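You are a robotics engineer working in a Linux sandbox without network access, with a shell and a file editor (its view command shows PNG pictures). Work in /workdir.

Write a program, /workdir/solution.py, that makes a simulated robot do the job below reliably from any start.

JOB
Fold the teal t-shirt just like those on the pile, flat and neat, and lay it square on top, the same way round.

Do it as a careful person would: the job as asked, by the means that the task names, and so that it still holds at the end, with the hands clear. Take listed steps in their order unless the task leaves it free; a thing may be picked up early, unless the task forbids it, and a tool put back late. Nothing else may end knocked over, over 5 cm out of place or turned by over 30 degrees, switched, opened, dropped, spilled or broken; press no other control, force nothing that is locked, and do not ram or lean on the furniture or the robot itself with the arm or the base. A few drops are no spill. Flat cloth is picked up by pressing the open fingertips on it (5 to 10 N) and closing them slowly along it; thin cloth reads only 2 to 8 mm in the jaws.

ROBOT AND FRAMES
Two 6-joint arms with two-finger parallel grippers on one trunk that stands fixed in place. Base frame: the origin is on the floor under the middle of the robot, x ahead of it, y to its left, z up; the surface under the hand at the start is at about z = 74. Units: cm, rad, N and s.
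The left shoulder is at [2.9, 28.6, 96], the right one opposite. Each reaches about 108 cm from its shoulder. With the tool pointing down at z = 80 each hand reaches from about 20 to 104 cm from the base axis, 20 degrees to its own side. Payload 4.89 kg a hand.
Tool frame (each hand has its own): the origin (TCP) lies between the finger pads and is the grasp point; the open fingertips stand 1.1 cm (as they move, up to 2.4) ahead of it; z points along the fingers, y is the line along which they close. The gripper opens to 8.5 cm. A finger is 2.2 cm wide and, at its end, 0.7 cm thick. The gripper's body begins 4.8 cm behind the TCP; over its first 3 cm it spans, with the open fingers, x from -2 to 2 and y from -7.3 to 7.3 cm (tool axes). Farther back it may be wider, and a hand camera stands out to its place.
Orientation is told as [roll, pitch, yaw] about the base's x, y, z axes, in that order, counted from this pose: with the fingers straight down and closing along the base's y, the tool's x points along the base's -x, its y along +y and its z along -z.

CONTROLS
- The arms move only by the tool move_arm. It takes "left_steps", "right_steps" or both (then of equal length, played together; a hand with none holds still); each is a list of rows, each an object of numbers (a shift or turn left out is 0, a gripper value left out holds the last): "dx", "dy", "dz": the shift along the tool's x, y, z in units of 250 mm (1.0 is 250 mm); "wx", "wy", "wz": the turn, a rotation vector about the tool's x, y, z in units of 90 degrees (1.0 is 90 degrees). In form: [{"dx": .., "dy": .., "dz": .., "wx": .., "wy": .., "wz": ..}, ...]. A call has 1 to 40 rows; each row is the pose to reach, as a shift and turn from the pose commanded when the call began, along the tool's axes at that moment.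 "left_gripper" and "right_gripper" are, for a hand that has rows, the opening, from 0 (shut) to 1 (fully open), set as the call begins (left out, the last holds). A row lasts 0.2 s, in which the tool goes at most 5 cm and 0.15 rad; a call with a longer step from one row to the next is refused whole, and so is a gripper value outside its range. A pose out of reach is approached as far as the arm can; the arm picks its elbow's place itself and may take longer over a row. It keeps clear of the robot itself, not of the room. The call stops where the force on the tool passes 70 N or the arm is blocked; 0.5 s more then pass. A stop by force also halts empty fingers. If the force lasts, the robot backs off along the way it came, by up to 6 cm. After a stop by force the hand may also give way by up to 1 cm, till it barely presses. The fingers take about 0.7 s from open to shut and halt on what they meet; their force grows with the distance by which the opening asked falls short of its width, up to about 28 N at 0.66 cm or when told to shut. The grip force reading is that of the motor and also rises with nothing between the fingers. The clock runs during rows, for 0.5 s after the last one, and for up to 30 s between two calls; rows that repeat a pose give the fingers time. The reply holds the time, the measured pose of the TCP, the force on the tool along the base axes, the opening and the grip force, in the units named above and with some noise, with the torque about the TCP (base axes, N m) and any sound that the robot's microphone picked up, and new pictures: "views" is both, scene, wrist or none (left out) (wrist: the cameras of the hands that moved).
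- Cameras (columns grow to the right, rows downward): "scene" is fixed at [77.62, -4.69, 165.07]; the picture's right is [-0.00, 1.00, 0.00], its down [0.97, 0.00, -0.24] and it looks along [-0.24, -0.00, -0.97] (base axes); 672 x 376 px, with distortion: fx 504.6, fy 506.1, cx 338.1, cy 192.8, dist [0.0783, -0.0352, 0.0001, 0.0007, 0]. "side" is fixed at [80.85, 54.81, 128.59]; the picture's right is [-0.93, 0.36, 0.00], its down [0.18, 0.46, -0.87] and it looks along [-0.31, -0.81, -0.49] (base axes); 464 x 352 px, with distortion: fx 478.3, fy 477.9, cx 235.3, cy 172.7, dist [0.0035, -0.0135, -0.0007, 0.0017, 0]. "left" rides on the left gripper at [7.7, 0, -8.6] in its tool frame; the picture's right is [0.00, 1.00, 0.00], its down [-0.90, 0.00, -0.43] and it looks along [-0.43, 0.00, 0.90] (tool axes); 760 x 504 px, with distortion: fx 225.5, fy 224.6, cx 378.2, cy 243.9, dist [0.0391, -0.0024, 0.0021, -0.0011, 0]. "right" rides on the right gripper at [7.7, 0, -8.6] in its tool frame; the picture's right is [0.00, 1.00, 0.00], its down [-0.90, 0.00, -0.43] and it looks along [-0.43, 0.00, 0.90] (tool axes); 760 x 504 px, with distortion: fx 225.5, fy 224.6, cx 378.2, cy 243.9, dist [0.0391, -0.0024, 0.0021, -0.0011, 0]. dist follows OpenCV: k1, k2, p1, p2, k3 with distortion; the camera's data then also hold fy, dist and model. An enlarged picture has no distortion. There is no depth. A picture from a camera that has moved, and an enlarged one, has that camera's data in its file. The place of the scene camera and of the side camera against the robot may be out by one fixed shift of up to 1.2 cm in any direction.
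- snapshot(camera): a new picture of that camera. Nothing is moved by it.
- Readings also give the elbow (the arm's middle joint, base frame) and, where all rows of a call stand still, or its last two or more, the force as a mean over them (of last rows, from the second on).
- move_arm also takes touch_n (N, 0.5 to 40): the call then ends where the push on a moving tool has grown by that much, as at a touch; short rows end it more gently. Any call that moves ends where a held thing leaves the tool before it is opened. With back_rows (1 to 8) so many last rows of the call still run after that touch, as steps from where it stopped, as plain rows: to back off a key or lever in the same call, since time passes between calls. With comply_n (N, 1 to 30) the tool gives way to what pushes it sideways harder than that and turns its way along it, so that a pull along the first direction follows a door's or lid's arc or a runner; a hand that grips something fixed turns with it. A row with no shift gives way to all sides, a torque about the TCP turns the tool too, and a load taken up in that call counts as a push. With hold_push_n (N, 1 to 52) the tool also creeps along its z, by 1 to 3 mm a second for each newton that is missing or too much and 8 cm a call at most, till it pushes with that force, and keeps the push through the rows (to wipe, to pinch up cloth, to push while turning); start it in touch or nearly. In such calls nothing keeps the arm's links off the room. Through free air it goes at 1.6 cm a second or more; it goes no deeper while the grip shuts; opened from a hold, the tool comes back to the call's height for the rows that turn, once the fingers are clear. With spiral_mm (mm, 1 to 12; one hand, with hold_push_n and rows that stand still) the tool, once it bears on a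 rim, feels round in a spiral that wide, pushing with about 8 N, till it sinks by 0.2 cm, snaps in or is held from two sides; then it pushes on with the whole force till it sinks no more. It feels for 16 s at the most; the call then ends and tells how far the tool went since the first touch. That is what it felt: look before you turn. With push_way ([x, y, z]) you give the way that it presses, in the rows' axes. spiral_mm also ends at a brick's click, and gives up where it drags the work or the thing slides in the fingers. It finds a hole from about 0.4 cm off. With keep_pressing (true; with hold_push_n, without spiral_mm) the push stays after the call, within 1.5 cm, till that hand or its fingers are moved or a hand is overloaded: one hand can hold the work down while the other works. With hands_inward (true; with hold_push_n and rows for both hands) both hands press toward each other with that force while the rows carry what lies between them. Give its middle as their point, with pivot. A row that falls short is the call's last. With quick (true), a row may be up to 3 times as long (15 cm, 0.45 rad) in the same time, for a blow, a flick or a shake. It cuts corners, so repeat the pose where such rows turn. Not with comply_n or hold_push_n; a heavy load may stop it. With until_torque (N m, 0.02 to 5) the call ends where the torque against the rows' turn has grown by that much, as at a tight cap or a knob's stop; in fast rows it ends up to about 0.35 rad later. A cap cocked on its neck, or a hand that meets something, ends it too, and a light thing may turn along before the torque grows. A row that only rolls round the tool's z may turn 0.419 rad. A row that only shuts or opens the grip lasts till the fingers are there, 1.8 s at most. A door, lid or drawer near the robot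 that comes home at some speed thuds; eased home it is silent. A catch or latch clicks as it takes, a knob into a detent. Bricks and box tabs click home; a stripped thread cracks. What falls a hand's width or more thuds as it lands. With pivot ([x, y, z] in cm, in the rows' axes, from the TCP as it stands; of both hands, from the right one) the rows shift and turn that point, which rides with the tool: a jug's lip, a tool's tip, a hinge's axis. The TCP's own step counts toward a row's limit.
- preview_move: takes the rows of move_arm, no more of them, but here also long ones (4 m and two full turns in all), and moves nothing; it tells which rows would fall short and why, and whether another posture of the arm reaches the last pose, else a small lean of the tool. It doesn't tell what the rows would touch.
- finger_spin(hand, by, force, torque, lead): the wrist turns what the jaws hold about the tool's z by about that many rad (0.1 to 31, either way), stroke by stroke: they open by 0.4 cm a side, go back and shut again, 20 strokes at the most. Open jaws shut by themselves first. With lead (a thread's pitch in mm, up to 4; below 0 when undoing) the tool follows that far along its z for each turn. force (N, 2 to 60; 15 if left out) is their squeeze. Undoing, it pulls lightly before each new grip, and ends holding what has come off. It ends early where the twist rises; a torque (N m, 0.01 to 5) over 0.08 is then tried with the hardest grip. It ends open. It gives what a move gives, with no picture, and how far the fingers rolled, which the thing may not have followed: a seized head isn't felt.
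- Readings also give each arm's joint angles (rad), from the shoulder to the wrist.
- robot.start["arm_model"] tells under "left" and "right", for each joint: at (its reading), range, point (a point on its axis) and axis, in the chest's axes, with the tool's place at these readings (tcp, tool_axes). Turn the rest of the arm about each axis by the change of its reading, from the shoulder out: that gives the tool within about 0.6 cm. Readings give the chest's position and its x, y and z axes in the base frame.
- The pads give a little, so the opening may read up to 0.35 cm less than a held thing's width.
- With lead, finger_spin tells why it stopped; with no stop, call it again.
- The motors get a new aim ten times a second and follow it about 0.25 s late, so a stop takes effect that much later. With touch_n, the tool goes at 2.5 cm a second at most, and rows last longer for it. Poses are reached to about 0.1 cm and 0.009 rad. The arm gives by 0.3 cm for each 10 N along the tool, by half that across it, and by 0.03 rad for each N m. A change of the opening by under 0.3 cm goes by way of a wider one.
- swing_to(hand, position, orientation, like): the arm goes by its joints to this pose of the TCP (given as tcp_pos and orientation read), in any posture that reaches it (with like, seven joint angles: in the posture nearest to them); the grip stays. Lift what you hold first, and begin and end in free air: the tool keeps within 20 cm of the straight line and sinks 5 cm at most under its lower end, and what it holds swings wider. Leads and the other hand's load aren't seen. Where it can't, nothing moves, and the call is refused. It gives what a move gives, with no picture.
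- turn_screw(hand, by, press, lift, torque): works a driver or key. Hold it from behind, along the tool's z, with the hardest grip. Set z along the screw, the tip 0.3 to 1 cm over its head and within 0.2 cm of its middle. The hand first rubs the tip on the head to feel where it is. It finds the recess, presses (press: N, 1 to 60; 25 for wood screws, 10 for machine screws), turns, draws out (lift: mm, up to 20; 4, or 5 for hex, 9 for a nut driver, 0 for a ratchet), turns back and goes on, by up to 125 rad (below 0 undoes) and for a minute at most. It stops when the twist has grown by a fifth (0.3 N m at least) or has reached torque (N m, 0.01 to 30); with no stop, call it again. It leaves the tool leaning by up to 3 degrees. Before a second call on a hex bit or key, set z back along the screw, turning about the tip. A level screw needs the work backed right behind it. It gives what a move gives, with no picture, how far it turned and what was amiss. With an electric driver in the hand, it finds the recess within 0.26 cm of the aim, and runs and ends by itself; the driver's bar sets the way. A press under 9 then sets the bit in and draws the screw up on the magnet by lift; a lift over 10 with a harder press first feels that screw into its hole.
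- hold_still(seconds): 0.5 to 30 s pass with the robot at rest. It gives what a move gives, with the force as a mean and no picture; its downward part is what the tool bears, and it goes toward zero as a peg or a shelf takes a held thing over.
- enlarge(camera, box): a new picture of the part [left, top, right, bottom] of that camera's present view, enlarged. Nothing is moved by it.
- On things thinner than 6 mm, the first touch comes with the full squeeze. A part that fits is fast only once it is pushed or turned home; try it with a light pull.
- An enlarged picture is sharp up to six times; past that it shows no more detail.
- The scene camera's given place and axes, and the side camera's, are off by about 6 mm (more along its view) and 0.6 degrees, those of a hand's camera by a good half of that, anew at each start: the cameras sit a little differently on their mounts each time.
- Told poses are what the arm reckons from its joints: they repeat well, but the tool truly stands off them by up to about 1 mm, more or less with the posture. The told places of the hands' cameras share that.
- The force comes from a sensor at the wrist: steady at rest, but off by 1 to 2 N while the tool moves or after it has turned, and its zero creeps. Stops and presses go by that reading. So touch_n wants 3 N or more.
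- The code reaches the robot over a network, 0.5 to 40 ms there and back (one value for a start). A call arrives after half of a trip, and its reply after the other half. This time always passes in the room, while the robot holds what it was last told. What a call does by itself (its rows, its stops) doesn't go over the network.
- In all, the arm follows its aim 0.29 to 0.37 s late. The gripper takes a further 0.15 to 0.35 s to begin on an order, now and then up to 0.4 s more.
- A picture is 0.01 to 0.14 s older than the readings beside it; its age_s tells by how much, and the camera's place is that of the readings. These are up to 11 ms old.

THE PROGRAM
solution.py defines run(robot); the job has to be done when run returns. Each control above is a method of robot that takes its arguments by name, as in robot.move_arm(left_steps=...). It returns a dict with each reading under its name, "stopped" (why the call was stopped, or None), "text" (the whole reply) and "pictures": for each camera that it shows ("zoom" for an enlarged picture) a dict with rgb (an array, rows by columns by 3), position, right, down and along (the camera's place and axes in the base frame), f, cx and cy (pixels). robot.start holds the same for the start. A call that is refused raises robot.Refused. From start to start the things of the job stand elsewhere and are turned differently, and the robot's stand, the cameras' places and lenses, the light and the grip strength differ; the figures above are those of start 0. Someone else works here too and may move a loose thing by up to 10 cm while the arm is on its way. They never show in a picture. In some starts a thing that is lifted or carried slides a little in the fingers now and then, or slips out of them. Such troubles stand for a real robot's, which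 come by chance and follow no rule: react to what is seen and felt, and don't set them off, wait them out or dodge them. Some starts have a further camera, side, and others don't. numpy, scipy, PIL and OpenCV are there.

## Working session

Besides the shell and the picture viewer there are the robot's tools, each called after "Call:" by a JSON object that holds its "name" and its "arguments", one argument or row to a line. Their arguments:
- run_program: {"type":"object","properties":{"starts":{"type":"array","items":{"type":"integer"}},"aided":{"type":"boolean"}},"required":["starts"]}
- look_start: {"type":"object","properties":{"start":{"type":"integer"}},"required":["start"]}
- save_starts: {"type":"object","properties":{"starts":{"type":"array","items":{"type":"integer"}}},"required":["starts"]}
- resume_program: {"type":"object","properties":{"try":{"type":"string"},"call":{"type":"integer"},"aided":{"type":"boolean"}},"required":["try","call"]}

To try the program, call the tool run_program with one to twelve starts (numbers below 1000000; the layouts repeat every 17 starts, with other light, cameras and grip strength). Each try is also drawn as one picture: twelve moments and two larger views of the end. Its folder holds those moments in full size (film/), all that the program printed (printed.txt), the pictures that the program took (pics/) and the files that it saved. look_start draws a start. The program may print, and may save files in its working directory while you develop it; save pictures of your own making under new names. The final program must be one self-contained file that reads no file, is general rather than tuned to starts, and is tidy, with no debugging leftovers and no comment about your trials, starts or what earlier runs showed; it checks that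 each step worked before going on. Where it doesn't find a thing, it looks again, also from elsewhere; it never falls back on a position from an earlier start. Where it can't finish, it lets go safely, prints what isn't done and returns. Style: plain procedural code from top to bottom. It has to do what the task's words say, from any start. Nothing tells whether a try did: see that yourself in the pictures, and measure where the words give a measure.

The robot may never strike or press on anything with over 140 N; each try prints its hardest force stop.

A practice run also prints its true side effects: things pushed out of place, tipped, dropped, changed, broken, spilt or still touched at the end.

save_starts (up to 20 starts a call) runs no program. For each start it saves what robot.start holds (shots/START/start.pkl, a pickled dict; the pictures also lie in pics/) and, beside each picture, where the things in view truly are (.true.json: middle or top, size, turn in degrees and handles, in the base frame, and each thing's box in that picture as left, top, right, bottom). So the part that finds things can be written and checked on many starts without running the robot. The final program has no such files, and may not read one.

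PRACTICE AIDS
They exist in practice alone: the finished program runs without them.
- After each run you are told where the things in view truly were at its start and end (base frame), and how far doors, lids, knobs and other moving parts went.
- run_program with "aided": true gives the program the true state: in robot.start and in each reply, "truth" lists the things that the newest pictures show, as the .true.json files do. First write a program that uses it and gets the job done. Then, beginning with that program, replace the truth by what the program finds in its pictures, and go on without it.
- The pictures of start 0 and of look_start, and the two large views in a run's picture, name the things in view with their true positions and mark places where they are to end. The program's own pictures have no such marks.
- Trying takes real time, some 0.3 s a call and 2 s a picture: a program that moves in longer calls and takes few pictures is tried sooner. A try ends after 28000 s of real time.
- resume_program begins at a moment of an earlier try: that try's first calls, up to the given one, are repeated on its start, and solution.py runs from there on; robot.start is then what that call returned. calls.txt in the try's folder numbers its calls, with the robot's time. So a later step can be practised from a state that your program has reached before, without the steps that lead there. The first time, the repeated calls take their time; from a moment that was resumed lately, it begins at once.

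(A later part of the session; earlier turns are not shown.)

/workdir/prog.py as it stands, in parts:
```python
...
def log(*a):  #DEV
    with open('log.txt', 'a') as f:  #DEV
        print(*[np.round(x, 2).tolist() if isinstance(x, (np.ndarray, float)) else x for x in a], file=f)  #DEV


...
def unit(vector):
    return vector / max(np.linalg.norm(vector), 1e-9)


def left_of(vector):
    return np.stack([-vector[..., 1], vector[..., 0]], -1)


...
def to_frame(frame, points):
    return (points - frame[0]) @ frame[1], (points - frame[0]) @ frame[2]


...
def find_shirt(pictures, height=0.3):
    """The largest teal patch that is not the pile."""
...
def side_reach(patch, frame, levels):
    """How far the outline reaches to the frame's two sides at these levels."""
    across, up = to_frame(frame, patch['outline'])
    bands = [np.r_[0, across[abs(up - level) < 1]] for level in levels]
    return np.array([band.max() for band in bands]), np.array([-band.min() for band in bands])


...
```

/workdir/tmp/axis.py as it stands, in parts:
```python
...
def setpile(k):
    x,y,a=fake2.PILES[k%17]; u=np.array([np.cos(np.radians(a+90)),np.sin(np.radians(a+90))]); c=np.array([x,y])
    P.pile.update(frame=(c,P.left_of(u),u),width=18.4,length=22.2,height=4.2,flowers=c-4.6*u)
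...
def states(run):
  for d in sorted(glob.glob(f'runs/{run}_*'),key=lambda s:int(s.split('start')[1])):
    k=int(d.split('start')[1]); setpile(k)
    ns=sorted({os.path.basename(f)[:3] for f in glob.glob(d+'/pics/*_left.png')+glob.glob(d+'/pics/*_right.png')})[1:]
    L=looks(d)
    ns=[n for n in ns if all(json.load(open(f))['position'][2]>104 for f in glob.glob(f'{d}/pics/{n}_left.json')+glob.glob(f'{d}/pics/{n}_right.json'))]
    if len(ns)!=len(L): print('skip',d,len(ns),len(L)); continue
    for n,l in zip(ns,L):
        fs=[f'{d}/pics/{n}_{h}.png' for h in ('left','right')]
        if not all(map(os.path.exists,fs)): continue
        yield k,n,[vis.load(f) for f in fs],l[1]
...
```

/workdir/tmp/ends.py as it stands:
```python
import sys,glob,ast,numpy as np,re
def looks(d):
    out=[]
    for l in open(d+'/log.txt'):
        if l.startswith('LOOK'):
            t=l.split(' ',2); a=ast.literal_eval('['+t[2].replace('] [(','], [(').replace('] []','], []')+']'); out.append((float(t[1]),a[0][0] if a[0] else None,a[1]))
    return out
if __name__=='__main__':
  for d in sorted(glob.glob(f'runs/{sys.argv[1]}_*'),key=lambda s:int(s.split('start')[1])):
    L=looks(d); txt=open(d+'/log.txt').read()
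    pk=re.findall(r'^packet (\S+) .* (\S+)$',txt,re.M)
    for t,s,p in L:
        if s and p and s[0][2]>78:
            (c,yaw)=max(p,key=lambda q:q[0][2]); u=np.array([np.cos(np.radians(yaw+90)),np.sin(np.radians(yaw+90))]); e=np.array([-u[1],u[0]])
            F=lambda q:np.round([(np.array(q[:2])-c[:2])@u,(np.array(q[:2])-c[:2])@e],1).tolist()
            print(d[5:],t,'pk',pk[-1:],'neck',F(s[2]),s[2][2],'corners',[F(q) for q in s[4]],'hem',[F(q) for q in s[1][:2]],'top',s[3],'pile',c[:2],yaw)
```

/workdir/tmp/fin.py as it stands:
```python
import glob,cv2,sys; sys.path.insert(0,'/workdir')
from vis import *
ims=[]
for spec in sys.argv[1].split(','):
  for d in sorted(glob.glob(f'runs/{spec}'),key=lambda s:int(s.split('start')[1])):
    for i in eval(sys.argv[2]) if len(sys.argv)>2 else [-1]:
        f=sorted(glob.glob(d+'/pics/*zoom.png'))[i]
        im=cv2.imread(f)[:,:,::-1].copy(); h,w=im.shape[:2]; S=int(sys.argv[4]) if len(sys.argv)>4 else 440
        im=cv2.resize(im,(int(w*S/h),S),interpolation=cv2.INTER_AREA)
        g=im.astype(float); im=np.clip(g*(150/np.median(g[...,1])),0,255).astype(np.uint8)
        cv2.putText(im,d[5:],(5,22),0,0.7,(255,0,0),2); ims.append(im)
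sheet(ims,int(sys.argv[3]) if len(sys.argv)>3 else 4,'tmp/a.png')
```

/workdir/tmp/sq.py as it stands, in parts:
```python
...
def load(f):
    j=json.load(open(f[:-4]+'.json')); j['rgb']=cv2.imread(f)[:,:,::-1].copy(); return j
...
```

View /workdir/tmp/a.png

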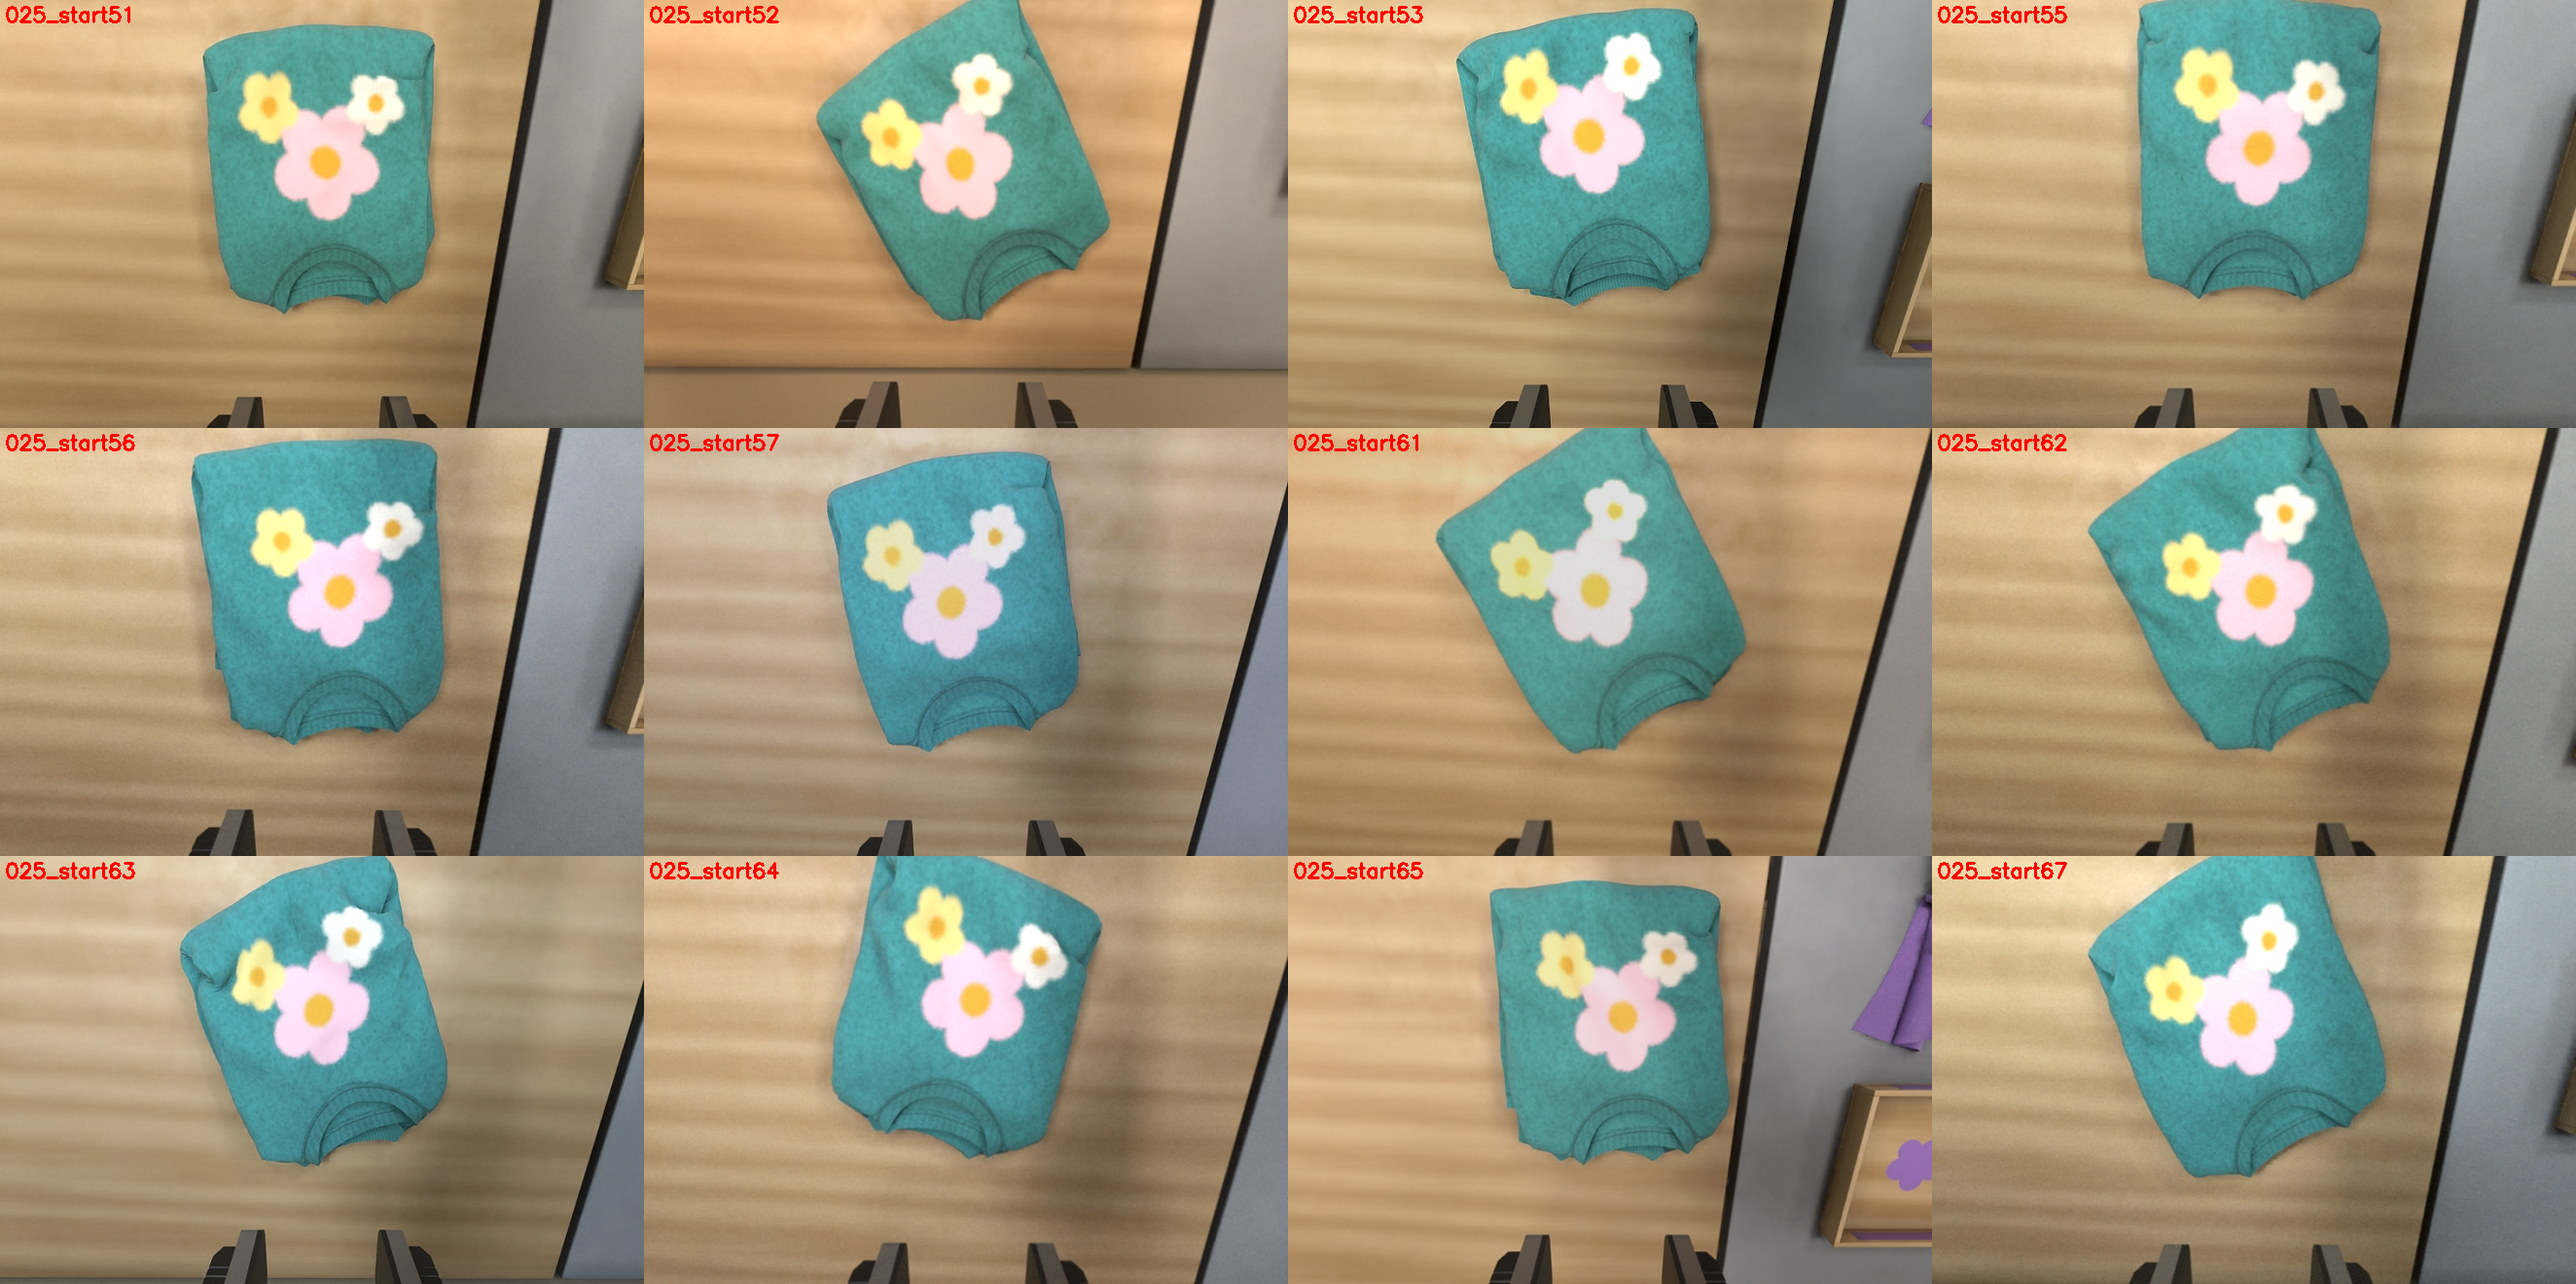

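```bash
cd /workdir; cat > tmp/trace.py <<'E'
import sys,glob,ast,re,numpy as np
sys.path.insert(0,'/workdir/tmp')
from ends import looks
for d in sorted(glob.glob(f'runs/{sys.argv[1]}_*'),key=lambda s:int(s.split('start')[1])):
    L=looks(d); txt=open(d+'/log.txt').read()
    m=re.findall(r'^HANG (\S+) (\S+) (\S+) (.*)$',txt,re.M)
    tH=float(re.findall(r'^t=(\S+)',txt[:txt.index('HANG')],re.M)[-1])
    pre=[l for l in L if l[0]<tH and l[2]]
    (c,yaw)=max(pre[-1][2],key=lambda q:q[0][2]); u=np.array([np.cos(np.radians(yaw+90)),np.sin(np.radians(yaw+90))]); e=np.array([-u[1],u[0]])
    F=lambda q:np.round([(np.array(q[:2])-c[:2])@u,(np.array(q[:2])-c[:2])@e],1).tolist()
    P=re.findall(r'^PILE (\[.*?\]) (\S+) (\S+) (\S+)',txt,re.M)[-1]
    h=ast.literal_eval(m[-1][3])
    pk=[l for l in L if l[0]<tH and l[1]][-1][1]
    cs=np.array(pk[4])[:,:2]; cs=cs[np.argsort(cs[:,0])]; far=cs[2:].mean(0); near=cs[:2].mean(0)
    ed=cs[2:][np.argmax(cs[2:,1])]-cs[2:][np.argmin(cs[2:,1])]; ed/=np.linalg.norm(ed)
    ax=np.array([-ed[1],ed[0]])
    n=np.array(pk[2][:2])-far
    fin=[l for l in L if l[0]>tH and l[1]][0][1]
    print(d[5:],'pile err',F(ast.literal_eval(P[0])),round(float(P[1])-yaw,1),'| packet edge ang %.1f'%np.degrees(np.arctan2(-ed[0],ed[1])),'neck %.1f %.1f'%(n@ed,n@ax),'nearmid %.1f'%((near-far)@ed),'| hang',[F(q)+[q[2]] for q in h[0]] if h else None,'| end',F(fin[2]))
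E
python3 tmp/trace.py 025; grep -H "^flat\|^collar\|^follow" runs/025_start56/log.txt runs/025_start65/log.txt runs/025_start57/log.txt | cut -c1-220
```

```text
025_start51 pile err [-0.4, 0.1] 0.4 | packet edge ang 0.6 neck 0.2 21.1 nearmid 0.7 | hang [[10.6, 0.7, 93.1], [12.0, 1.9, 81.8]] | end [9.1, 1.2]
025_start52 pile err [-0.5, 0.3] 0.3 | packet edge ang 2.2 neck -0.4 20.3 nearmid -0.4 | hang [[10.6, 0.3, 92.5], [13.6, 0.8, 81.1]] | end [9.9, 0.5]
025_start53 pile err [-0.4, -0.0] -0.0 | packet edge ang 2.8 neck 2.0 20.0 nearmid 1.9 | hang [[10.5, 0.1, 93.3], [12.5, 0.5, 83.0]] | end [7.0, -0.7]
025_start55 pile err [-0.6, 0.0] 0.6 | packet edge ang 2.1 neck -1.1 21.3 nearmid -0.5 | hang [[10.6, 0.4, 93.8], [12.2, 0.4, 81.9]] | end [9.3, 0.1]
025_start56 pile err [-0.9, 0.0] 0.2 | packet edge ang 4.2 neck 1.2 22.1 nearmid 0.1 | hang [[10.6, 1.0, 93.7], [12.6, 2.2, 81.5]] | end [9.4, 2.4]
025_start57 pile err [-0.2, 0.3] 0.4 | packet edge ang 3.3 neck -0.4 21.4 nearmid 0.1 | hang [[11.0, 0.2, 93.4], [12.2, 0.4, 81.5]] | end [9.9, -0.2]
025_start61 pile err [-0.5, 0.3] -0.2 | packet edge ang 5.8 neck -0.4 21.5 nearmid 0.0 | hang [[10.8, 0.2, 93.9], [13.0, -0.2, 82.0]] | end [9.2, 0.1]
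025_start62 pile err [-0.4, -0.1] -0.2 | packet edge ang -1.8 neck 1.1 22.3 nearmid 0.9 | hang [[11.9, 0.6, 94.6], [15.6, 2.1, 82.1]] | end [10.2, 2.3]
025_start63 pile err [-0.5, -0.0] 0.1 | packet edge ang 7.2 neck 1.3 20.1 nearmid 0.4 | hang [[11.0, 0.2, 93.8], [13.2, 1.7, 82.8]] | end [8.5, 1.8]
025_start64 pile err [-0.6, 0.4] 0.3 | packet edge ang 4.5 neck 0.9 20.2 nearmid 0.2 | hang [[10.0, 0.5, 92.9], [12.0, 1.6, 82.2]] | end [7.2, 0.5]
025_start65 pile err [-0.1, -0.2] 0.0 | packet edge ang 2.8 neck 0.4 20.3 nearmid -0.2 | hang [[10.5, 0.5, 93.3], [12.4, 2.7, 81.9]] | end [8.9, 2.9]
025_start67 pile err [-0.7, 0.3] 0.5 | packet edge ang 8.5 neck 0.1 21.0 nearmid 0.1 | hang [[11.0, 0.3, 93.3], [14.3, -0.3, 81.3]] | end [10.2, -0.1]
runs/025_start56/log.txt:collar [18.83, 28.75] [-23.79, 28.13]
runs/025_start56/log.txt:flat 29.75 -0.0 -0.0 [15.75, 15.94, 15.95, 15.75, 15.98] [15.5, 15.75, 15.75, 15.75, 15.75] [20.17, 24.98] 969.5 0.0
runs/025_start56/log.txt:collar [2.57, 41.96] [-7.26, 41.51]
runs/025_start56/log.txt:flat 41.96 -0.02 -0.06 [15.99, 15.75, 15.75, 15.75, 15.75] [15.32, 15.5, 15.75, 15.75, 15.75] [17.37, 17.52] 1328.81 0.0
runs/025_start56/log.txt:collar [4.12, 41.98] [-6.68, 41.91]
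runs/025_start56/log.txt:flat 42.0 0.02 -0.02 [15.57, 15.58, 15.82, 16.02, 16.07] [15.93, 15.93, 15.93, 15.93, 15.93] [19.29, 17.05] 1386.5 0.0
runs/025_start56/log.txt:collar [5.02, 42.16] [-5.81, 42.55]
runs/025_start56/log.txt:flat 42.6 0.01 -0.0 [15.49, 15.64, 15.58, 15.69, 15.84] [16.09, 16.13, 16.04, 16.08, 15.99] [16.24, 17.88] 1401.56 0.0
runs/025_start56/log.txt:collar [5.42, 42.15] [-5.42, 42.56]
runs/025_start56/log.txt:follow [0.02, -0.01, 0.0] 0.12
runs/025_start56/log.txt:follow [0.02, 0.37, 0.17] 0.1
runs/025_start65/log.txt:collar [18.08, 29.29] [-22.68, 29.56]
runs/025_start65/log.txt:flat 31.09 0.01 0.01 [15.7, 15.8, 15.86, 15.75, 15.85] [16.07, 16.18, 16.16, 16.06, 15.7] [19.94, 25.47] 988.91 0.0
runs/025_start65/log.txt:collar [2.82, 41.67] [-6.14, 41.91]
runs/025_start65/log.txt:flat 41.98 -0.03 -0.03 [15.87, 15.39, 15.36, 15.11, 14.86] [15.64, 15.88, 15.89, 15.89, 15.89] [16.59, 18.12] 1314.94 0.0
runs/025_start65/log.txt:collar [4.19, 41.78] [-7.13, 41.73]
runs/025_start65/log.txt:flat 41.83 -0.01 -0.04 [15.77, 15.68, 15.59, 15.75, 15.66] [15.78, 15.87, 15.96, 16.05, 16.14] [18.34, 17.56] 1356.12 0.0
runs/025_start65/log.txt:collar [4.97, 41.87] [-5.96, 42.32]
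runs/025_start65/log.txt:flat 42.32 -0.01 -0.01 [15.82, 15.83, 15.79, 15.64, 15.74] [15.72, 15.87, 15.94, 15.92, 15.82] [17.62, 16.87] 1361.28 0.0
runs/025_start65/log.txt:collar [5.46, 41.81] [-5.46, 42.39]
runs/025_start65/log.txt:follow [0.17, -0.01, -0.05] 0.17
runs/025_start65/log.txt:follow [0.07, 0.33, 0.14] 0.13
runs/025_start57/log.txt:collar [16.55, 30.1] [-23.48, 32.3]
runs/025_start57/log.txt:flat 32.37 0.0 0.0 [16.0, 16.07, 15.9, 15.97, 16.05] [15.76, 15.94, 15.87, 15.81, 15.73] [20.66, 22.98] 1031.09 0.0
runs/025_start57/log.txt:collar [12.99, 38.74] [-8.26, 41.42]
runs/025_start57/log.txt:flat 41.42 0.0 0.0 [15.88, 15.74, 15.74, 15.74, 15.74] [16.26, 16.26, 16.25, 16.08, 16.01] [18.57, 19.0] 1341.75 0.0
runs/025_start57/log.txt:collar [5.45, 40.64] [-5.38, 41.26]
runs/025_start57/log.txt:flat 41.26 0.02 0.0 [15.72, 15.84, 15.77, 15.92, 16.07] [15.95, 15.95, 15.8, 15.9, 15.75] [15.56, 18.09] 1346.22 0.0
runs/025_start57/log.txt:collar [4.11, 42.7] [-6.73, 42.66]
runs/025_start57/log.txt:flat 42.71 -0.03 -0.03 [15.84, 15.52, 15.28, 15.27, 15.27] [15.98, 15.98, 16.23, 16.23, 16.23] [15.63, 17.7] 1394.03 0.0
runs/025_start57/log.txt:collar [5.42, 42.56] [-5.42, 42.84]
runs/025_start57/log.txt:follow [0.19, -0.18, -0.06] 0.09
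runs/025_start57/log.txt:follow [0.09, 0.28, 0.1] 0.12
```

```bash
cd /workdir; python3 tmp/fin.py '025_start56,025_start65,025_start57,025_start62' '[2,3,4,5]' 4 440
```

```text
(no output)
```

View /workdir/tmp/a.png

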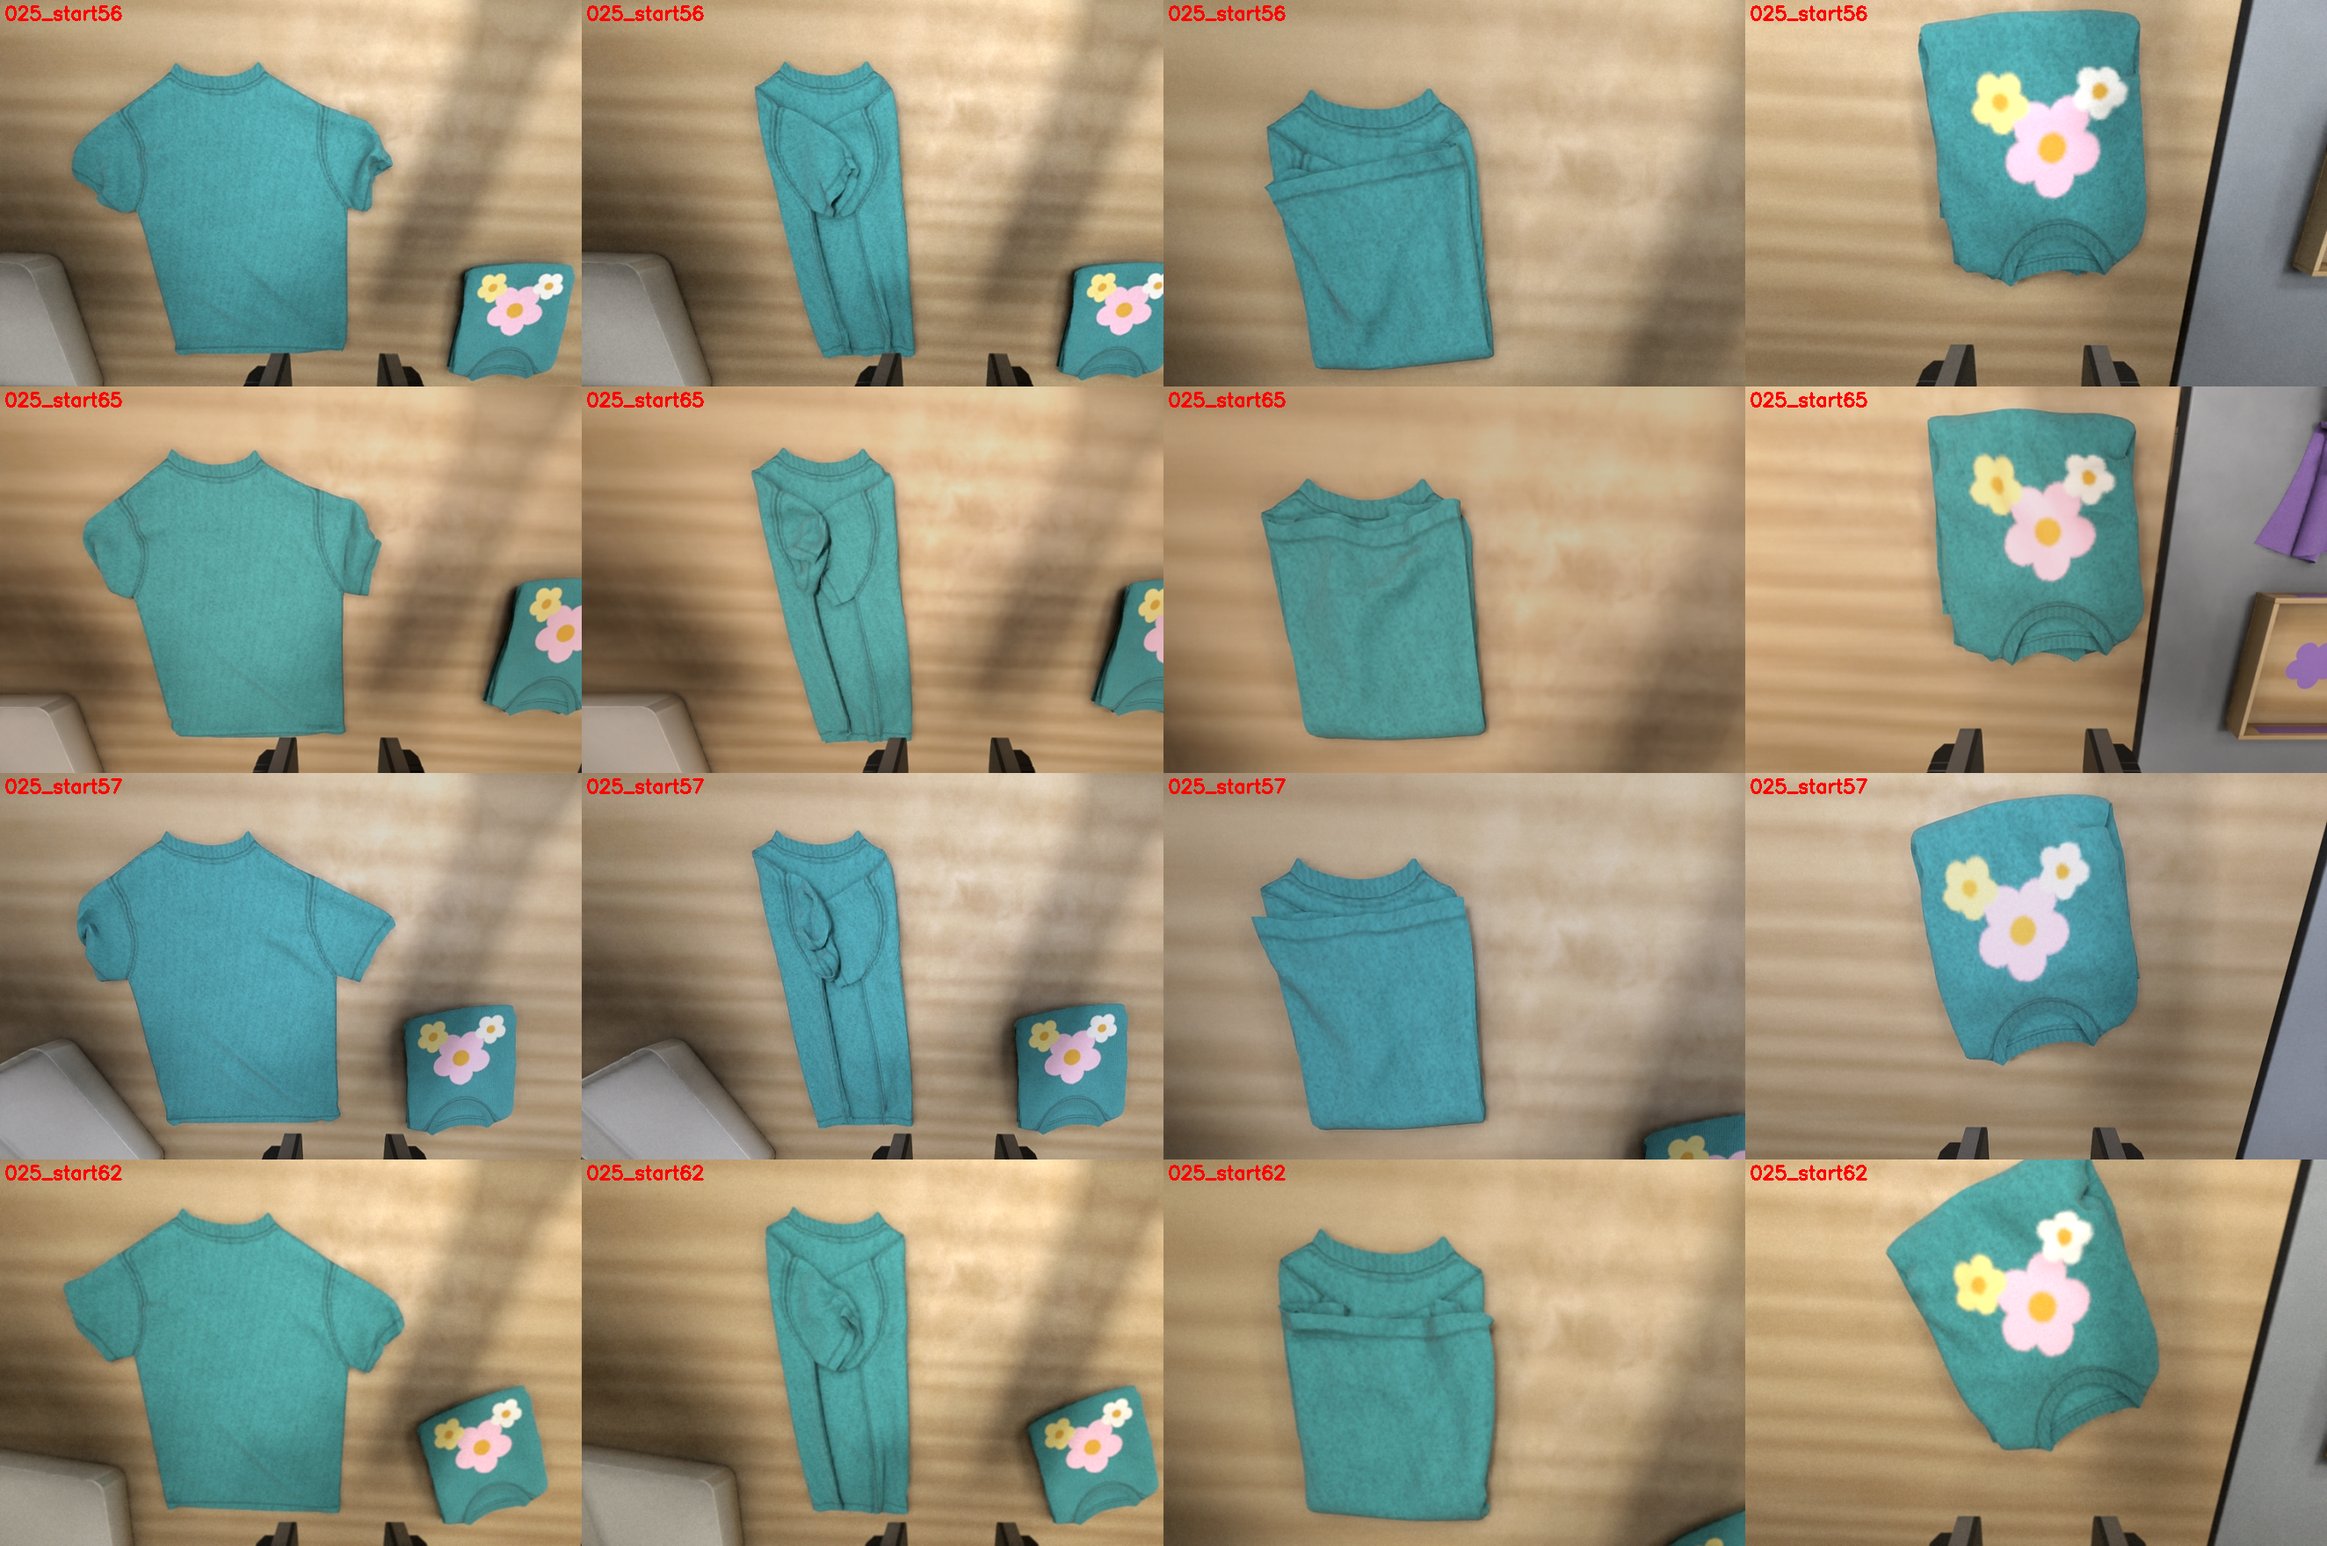

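```bash
cd /workdir; for s in 65 56 62 51 63 64 52 53 55 57 61 67; do echo "== $s"; grep -B5 -A0 "^HANG" runs/025_start$s/log.txt | sed -n '2,6p' | cut -c1-200; done; ls runs/025_start65/film | head -20; ls runs/02*/pics/*scene.png | wc -l
```

```text
== 65
t=165.7  ('l', [49.84, 6.0, 77.68], [-0.1, -0.8, -1.3], 4.44, 0.5) ('r', [50.41, -8.45, 77.77], [3.0, 0.0, -0.8], 4.44, 0.1)
t=172.4  ('l', [50.73, 6.67, 76.72], [-2.7, -2.8, 4.2], 0.93, 35.7) ('r', [51.34, -9.06, 76.78], [0.6, 1.9, 4.3], 0.72, 21.0)
t=175.8  ('l', [38.64, 7.15, 102.57], [-0.6, -7.6, -2.3], 0.84, 36.2) ('r', [39.22, -10.77, 102.62], [0.8, 9.1, -4.2], 0.63, 18.4)
t=180.3  ('l', [64.63, 58.96, 99.58], [0.4, -7.1, -1.7], 0.75, 34.5) ('r', [64.61, 41.01, 99.62], [-1.5, 9.1, -3.0], 0.63, 17.8)
HANG 9.29 -7.99 21.58 [[[67.7, 50.7, 93.3], [69.6, 52.9, 81.9]]]
== 56
t=167.4  ('l', [52.03, 5.99, 77.64], [-4.7, 0.3, 1.5], 4.46, 0.2) ('r', [52.47, -7.71, 77.7], [0.7, -4.0, 3.1], 4.36, 0.1)
t=170.4  ('l', [52.99, 6.68, 76.76], [-6.1, -1.1, 6.1], 0.89, 21.3) ('r', [53.53, -8.34, 76.79], [-2.0, -2.3, 8.6], 0.89, 25.0)
t=173.8  ('l', [40.83, 6.87, 103.93], [-2.2, -1.9, 3.6], 0.79, 19.8) ('r', [41.28, -9.52, 103.94], [-3.0, -4.1, 2.8], 0.79, 24.9)
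t=179.2  ('l', [75.09, 53.36, 100.97], [1.0, -3.3, 5.3], 0.79, 19.2) ('r', [75.92, 36.91, 100.83], [-5.0, -4.5, 1.4], 0.73, 24.7)
HANG 9.98 -8.68 22.96 [[[78.7, 46.2, 93.7], [80.7, 47.5, 81.5]]]
== 62
t=158.4  ('l', [51.48, 6.47, 77.74], [-1.1, -2.9, -0.9], 4.41, 0.0) ('r', [51.04, -7.78, 77.75], [-3.5, 2.2, 1.5], 4.45, 0.2)
t=161.6  ('l', [52.44, 7.03, 76.78], [-3.2, -4.7, 4.7], 0.91, 25.5) ('r', [51.96, -8.39, 76.78], [-5.0, 3.6, 7.8], 0.76, 19.6)
t=165.0  ('l', [40.32, 8.24, 104.55], [-0.6, -2.7, -1.8], 0.84, 23.4) ('r', [39.75, -8.56, 104.61], [-8.4, 9.9, 2.4], 0.68, 17.9)
t=169.2  ('l', [67.94, 50.16, 101.67], [-0.6, -0.6, -1.2], 0.8, 22.7) ('r', [74.52, 34.7, 101.43], [-13.5, 13.7, 2.9], 0.65, 17.6)
HANG 10.27 -8.97 23.53 [[[74.4, 44.7, 94.6], [77.2, 47.5, 82.1]]]
== 51
t=155.1  ('l', [50.88, 6.2, 77.65], [0.0, 0.7, 3.1], 4.48, 0.3) ('r', [51.12, -6.64, 77.68], [1.9, 0.7, 0.5], 4.48, 0.2)
t=157.7  ('l', [51.83, 6.84, 76.79], [-2.8, -1.7, 9.5], 0.88, 32.8) ('r', [52.04, -7.25, 76.77], [-0.9, 2.9, 6.7], 0.77, 33.2)
t=160.9  ('l', [39.73, 7.37, 102.72], [-0.8, -3.8, 2.8], 0.8, 33.2) ('r', [39.99, -8.06, 102.69], [3.0, 5.6, 0.4], 0.66, 32.9)
t=165.2  ('l', [81.57, 43.47, 99.77], [-1.1, -4.4, 2.5], 0.77, 33.1) ('r', [82.03, 27.94, 99.51], [3.1, 6.3, 1.7], 0.63, 32.6)
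HANG 9.39 -8.09 21.78 [[[85.0, 36.4, 93.1], [86.4, 37.6, 81.8]]]
== 63
t=175.1  ('l', [49.85, -0.3, 77.73], [-5.6, 0.7, 4.2], 4.46, 0.2) ('r', [51.47, -13.33, 77.75], [0.7, 5.4, -3.2], 4.46, 0.0)
t=178.3  ('l', [50.7, 0.43, 76.76], [-6.8, -1.6, 7.6], 0.76, 35.2) ('r', [52.44, -13.85, 76.86], [-2.0, 7.3, 3.3], 0.82, 34.8)
t=181.9  ('l', [38.4, -0.29, 103.29], [-2.0, -2.5, 3.8], 0.73, 33.2) ('r', [40.37, -15.83, 103.26], [2.2, 10.6, -1.3], 0.76, 32.1)
t=186.2  ('l', [75.56, 38.23, 100.2], [2.2, -1.8, 2.2], 0.69, 31.7) ('r', [80.34, 23.11, 100.09], [4.3, 10.1, 1.4], 0.73, 31.4)
HANG 10.13 -8.33 22.25 [[[81.0, 31.8, 93.8], [82.6, 33.9, 82.8]]]
== 64
t=160.7  ('l', [50.43, 5.96, 77.72], [4.8, -1.9, -1.7], 4.43, 0.5) ('r', [51.28, -7.66, 77.61], [4.9, -2.5, 1.9], 4.41, 0.3)
t=164.9  ('l', [51.34, 6.61, 76.8], [3.0, -5.6, 2.9], 0.8, 32.4) ('r', [52.2, -8.16, 76.78], [2.1, 1.1, 8.9], 0.84, 27.6)
t=168.2  ('l', [39.14, 6.48, 102.25], [4.5, -7.0, -0.3], 0.76, 30.0) ('r', [40.28, -9.57, 102.08], [3.1, 1.7, 0.4], 0.76, 24.4)
t=172.1  ('l', [69.64, 40.35, 99.21], [0.0, -5.6, 1.0], 0.71, 29.0) ('r', [65.67, 24.72, 98.86], [2.3, 0.0, 0.8], 0.71, 23.0)
HANG 9.1 -7.8 21.2 [[[70.7, 31.7, 92.9], [72.9, 32.2, 82.2]]]
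== 52
t=167.1  ('l', [49.96, 5.69, 77.67], [1.9, -5.3, 1.1], 4.4, 0.2) ('r', [50.67, -7.25, 77.67], [1.9, -4.7, 1.7], 4.5, 0.1)
t=169.8  ('l', [50.92, 6.36, 76.75], [0.1, -7.8, 6.7], 0.81, 21.9) ('r', [51.71, -7.82, 76.73], [-1.1, -2.7, 8.8], 0.93, 22.0)
t=173.0  ('l', [38.74, 6.32, 102.29], [2.3, -7.1, -0.5], 0.78, 21.7) ('r', [39.57, -9.2, 102.26], [0.9, 2.1, 3.9], 0.81, 21.9)
t=177.5  ('l', [72.07, 50.04, 99.27], [2.5, -2.4, -0.6], 0.71, 21.4) ('r', [78.28, 35.71, 99.05], [-1.4, 6.2, 7.0], 0.78, 22.6)
HANG 9.12 -7.82 21.23 [[[78.5, 44.3, 92.5], [81.1, 45.9, 81.1]]]
== 53
t=167.9  ('l', [49.43, 10.81, 77.73], [-5.8, 0.1, -1.4], 4.39, 0.1) ('r', [48.96, -2.0, 77.58], [2.5, 0.0, -1.9], 4.37, 0.4)
t=170.5  ('l', [50.47, 11.39, 76.85], [-8.4, -1.0, 4.7], 0.77, 42.2) ('r', [49.82, -2.67, 76.77], [0.2, 1.8, 6.0], 0.79, 43.1)
t=173.7  ('l', [38.31, 12.7, 102.93], [-3.6, 0.2, -1.2], 0.67, 42.7) ('r', [37.74, -2.71, 102.79], [1.1, 1.7, 2.3], 0.72, 42.7)
t=178.4  ('l', [67.14, 49.15, 99.93], [-1.0, 0.9, -0.5], 0.67, 42.7) ('r', [70.63, 34.03, 99.45], [-1.6, 1.3, 7.9], 0.67, 42.8)
HANG 9.46 -8.16 21.93 [[[72.1, 42.3, 93.3], [74.0, 43.1, 83.0]]]
== 55
t=198.9  ('l', [53.83, 5.77, 77.71], [5.5, -4.3, 0.9], 4.37, 0.3) ('r', [54.47, -8.1, 77.71], [-3.2, -2.8, -0.2], 4.4, 0.4)
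t=206.3  ('l', [54.72, 6.43, 76.85], [2.8, -6.2, 7.6], 0.76, 39.8) ('r', [55.44, -8.72, 76.85], [-5.8, -1.3, 5.2], 0.81, 28.7)
t=209.8  ('l', [42.52, 6.53, 103.67], [0.5, -6.4, -1.8], 0.73, 37.3) ('r', [43.25, -9.95, 103.69], [-5.4, -1.2, -4.5], 0.73, 25.3)
t=214.7  ('l', [78.53, 53.91, 100.65], [-3.2, -5.2, -2.6], 0.67, 36.4) ('r', [77.2, 37.27, 100.43], [-3.0, 1.0, -5.4], 0.67, 24.0)
HANG 9.83 -8.53 22.66 [[[81.1, 45.5, 93.8], [82.7, 45.3, 81.9]]]
== 57
t=155.9  ('l', [50.27, 5.72, 77.64], [1.8, -2.6, 0.3], 4.45, 0.1) ('r', [50.74, -7.41, 77.7], [3.3, 4.4, -2.8], 4.4, 0.8)
t=162.5  ('l', [51.21, 6.36, 76.72], [0.2, -3.8, 7.4], 0.87, 21.4) ('r', [51.66, -8.02, 76.89], [0.3, 7.0, 5.6], 0.87, 26.2)
t=165.9  ('l', [39.09, 7.07, 103.22], [1.6, -10.5, 0.4], 0.76, 18.0) ('r', [39.63, -9.58, 103.27], [3.2, 12.4, -4.5], 0.81, 23.7)
t=170.1  ('l', [69.57, 44.73, 100.27], [2.2, -8.9, 2.1], 0.73, 16.6) ('r', [72.0, 28.47, 100.15], [3.5, 8.6, -3.3], 0.76, 21.7)
HANG 9.63 -8.33 22.26 [[[74.0, 37.0, 93.4], [75.2, 37.4, 81.5]]]
== 61
t=161.7  ('l', [50.68, 5.18, 77.67], [-0.2, -1.2, 0.2], 4.48, 0.2) ('r', [51.71, -8.36, 77.82], [0.7, -0.5, 1.0], 4.4, 0.4)
t=164.8  ('l', [51.52, 5.82, 76.76], [-2.5, -3.0, 5.3], 0.84, 23.8) ('r', [52.79, -8.88, 76.92], [-1.6, 1.2, 8.5], 0.96, 23.4)
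t=168.1  ('l', [39.44, 5.5, 103.6], [-1.2, -3.1, 1.2], 0.76, 22.7) ('r', [40.52, -10.62, 103.61], [-0.1, 1.4, 0.2], 0.84, 23.4)
t=172.4  ('l', [65.36, 48.41, 100.66], [-1.6, -2.5, 1.3], 0.76, 21.8) ('r', [72.84, 34.23, 100.72], [-2.7, 1.0, -0.4], 0.8, 22.6)
HANG 9.76 -8.46 22.53 [[[72.2, 42.8, 93.9], [74.3, 43.5, 82.0]]]
== 67
t=175.5  ('l', [50.49, 6.38, 77.68], [-3.1, -3.0, -0.8], 4.39, 0.1) ('r', [52.02, -7.75, 77.78], [3.1, 2.0, -2.9], 4.39, 0.5)
t=178.6  ('l', [51.45, 7.08, 76.8], [-4.5, -5.6, 2.8], 0.76, 26.2) ('r', [53.01, -8.24, 76.83], [1.0, 4.4, 0.8], 0.85, 17.5)
t=182.1  ('l', [39.32, 6.49, 103.68], [-2.1, -6.0, -1.2], 0.72, 24.7) ('r', [40.95, -10.35, 103.71], [-1.2, 6.9, -1.4], 0.76, 15.7)
t=186.5  ('l', [69.14, 52.97, 100.62], [-2.0, -3.0, -0.5], 0.68, 23.6) ('r', [76.05, 37.72, 100.82], [-5.4, 5.1, 4.0], 0.72, 14.4)
HANG 9.8 -8.5 22.61 [[[76.2, 46.6, 93.3], [79.4, 47.5, 81.3]]]
00_0s.png
01_19s.png
02_36s.png
03_59s.png
04_79s.png
05_94s.png
06_112s.png
07_129s.png
08_155s.png
09_185s.png
10_206s.png
11_232s.png
120
```

```bash
cd /workdir; cat > tmp/skew.py <<'E'
import sys,re,ast; sys.path.insert(0,'/workdir/tmp')
from axis import *
for d in sorted(glob.glob(f'runs/{sys.argv[1]}_*'),key=lambda s:int(s.split('start')[1])):
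    k=int(d.split('start')[1]); setpile(k)
    txt=open(d+'/log.txt').read(); pre=txt[:txt.index('HANG')].strip().split('\n')
    g=re.findall(r"\('[lr]', (\[.*?\]), \[.*?\], (\S+),",pre[-3]); l,r=[np.array(ast.literal_eval(x[0]))[:2] for x in g]
    e=P.unit(l-r); fr=((l+r)/2,e,P.left_of(e))
    ns=[os.path.basename(f)[:3] for f in sorted(glob.glob(d+'/pics/*_right.png')) if os.path.exists(f.replace('right','left'))]
    ps=[vis.load(f'{d}/pics/{ns[-1]}_{h}.png') for h in('left','right')]
    s=P.find_shirt(ps,1.2); a,u=P.to_frame(fr,s['outline'])
    m=(abs(a)<7.5)&(u<u.min()+4); c=np.polyfit(a[m],u[m],1)
    L=[x for x in looks(d) if x[1] and x[1][0][2]<78][-1][1]
    n=P.to_frame(fr,np.array(L[2][:2])); h=[P.to_frame(fr,np.array(q[:2])) for q in L[1][:2]]
    lr=P.side_reach(s,fr,[3,8,13,16])
    print(k,'edge slope*21 %.1f'%(c[0]*21),'neck %.1f %.1f'%n,'hem',np.round(h,1).tolist(),'mid',((lr[0]-lr[1])/2).round(1),'dopen %.2f'%(float(g[0][1])-float(g[1][1])))
E
python3 tmp/skew.py 025; python3 - <<'E'
import json,glob
for f in sorted(glob.glob('/workdir/shots/*/pics/*scene.json'))+sorted(glob.glob('/workdir/runs/025*/pics/000_scene.json')):
    j=json.load(open(f)); print(f.split('/')[3],[round(x,1) for x in j['position']],[round(x,2) for x in j['along']],round(j['f']))
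E
ls runs/023_start47/pics/*scene*
```

```text
51 edge slope*21 -0.1 neck 0.1 18.9 hem [[5.0, 17.8], [-2.8, 17.8]] mid [0.  0.1 0.1 0.2] dopen 0.11
52 edge slope*21 -0.7 neck -0.0 18.7 hem [[3.4, 17.8], [-3.2, 17.5]] mid [-0.  -0.1 -0.1 -0.1] dopen -0.12
53 edge slope*21 2.7 neck -0.1 18.0 hem [[3.8, 20.3], [-4.2, 17.4]] mid [-0.1 -0.3 -0.2 -0.2] dopen -0.02
55 edge slope*21 -0.3 neck -0.6 19.7 hem [[3.9, 17.0], [-3.8, 17.0]] mid [ 0.   0.   0.1 -0.1] dopen -0.05
56 edge slope*21 0.9 neck 0.9 20.4 hem [[4.1, 17.5], [-4.4, 15.6]] mid [ 0.1 -0.  -0.2 -0.2] dopen 0.00
57 edge slope*21 0.4 neck -0.9 19.7 hem [[4.6, 17.5], [-4.1, 17.2]] mid [-0.1 -0.1 -0.1 -0.2] dopen 0.00
61 edge slope*21 0.1 neck -0.8 19.5 hem [[4.0, 17.1], [-3.4, 16.7]] mid [-0.   0.1 -0.  -0.1] dopen -0.12
62 edge slope*21 -0.3 neck 0.9 20.6 hem [[6.4, 17.0], [-2.6, 16.5]] mid [0.4 0.6 0.9 0.7] dopen 0.15
63 edge slope*21 -0.6 neck 1.4 18.3 hem [[1.0, 17.0], [-1.5, 16.6]] mid [0.1 0.6 1.  0.9] dopen -0.06
64 edge slope*21 0.1 neck 0.3 18.1 hem [[2.2, 17.1], [-3.4, 17.0]] mid [-0.1 -0.2 -0.1 -0.1] dopen -0.04
65 edge slope*21 -0.5 neck 0.9 18.6 hem [[3.8, 17.9], [-2.5, 15.6]] mid [-0.1  0.1  0.2  0.3] dopen 0.21
67 edge slope*21 0.9 neck -0.9 19.2 hem [[3.6, 17.1], [-4.8, 16.7]] mid [-0.2 -0.4 -0.8 -1. ] dopen -0.09
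0 [77.6, -4.7, 165.1] [-0.24, -0.0, -0.97] 505
1 [73.7, 9.0, 165.5] [-0.25, -0.08, -0.97] 505
10 [33.7, 7.6, 160.3] [0.39, -0.06, -0.92] 505
11 [70.5, 11.0, 163.8] [-0.14, -0.18, -0.97] 505
12 [60.6, 12.5, 163.5] [-0.08, -0.28, -0.96] 505
13 [72.8, -4.2, 159.8] [-0.27, 0.02, -0.96] 505
14 [34.8, 17.1, 162.3] [0.37, -0.17, -0.91] 505
15 [31.9, -5.2, 168.4] [0.41, 0.2, -0.89] 505
16 [31.1, 11.0, 165.8] [0.39, -0.06, -0.92] 505
2 [34.3, 1.0, 165.1] [0.3, 0.15, -0.94] 505
3 [33.1, 6.2, 159.4] [0.38, -0.21, -0.9] 505
4 [79.8, 8.1, 163.6] [-0.25, -0.15, -0.96] 505
5 [67.5, 0.1, 164.5] [-0.2, 0.16, -0.97] 505
6 [75.3, 8.6, 170.6] [-0.16, -0.18, -0.97] 505
7 [74.5, -0.9, 165.3] [-0.25, 0.04, -0.97] 505
8 [60.2, 7.0, 169.9] [-0.06, -0.21, -0.98] 505
9 [34.2, -7.6, 155.0] [0.41, 0.21, -0.89] 505
025_start51 [81.3, 6.8, 163.2] [-0.31, -0.09, -0.95] 505
025_start52 [39.8, 11.0, 171.4] [0.25, 0.02, -0.97] 505
025_start53 [72.7, -6.4, 160.5] [-0.24, 0.13, -0.96] 505
025_start55 [46.7, 10.3, 160.5] [0.21, -0.19, -0.96] 505
025_start56 [30.8, 5.7, 161.2] [0.42, -0.05, -0.91] 505
025_start57 [63.1, 16.8, 167.7] [-0.11, -0.25, -0.96] 505
025_start61 [30.0, -0.6, 159.8] [0.44, 0.02, -0.9] 505
025_start62 [34.8, -14.3, 160.8] [0.41, 0.15, -0.9] 505
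025_start63 [68.7, -1.3, 165.3] [-0.13, 0.14, -0.98] 505
025_start64 [34.7, 6.3, 166.8] [0.34, -0.02, -0.94] 505
025_start65 [34.7, 13.9, 158.4] [0.4, -0.08, -0.91] 505
025_start67 [35.5, 5.6, 159.8] [0.35, 0.08, -0.93] 505
runs/023_start47/pics/000_scene.json
runs/023_start47/pics/000_scene.png
runs/023_start47/pics/090_scene.json
runs/023_start47/pics/090_scene.png
runs/023_start47/pics/092_scene.json
runs/023_start47/pics/092_scene.png
```

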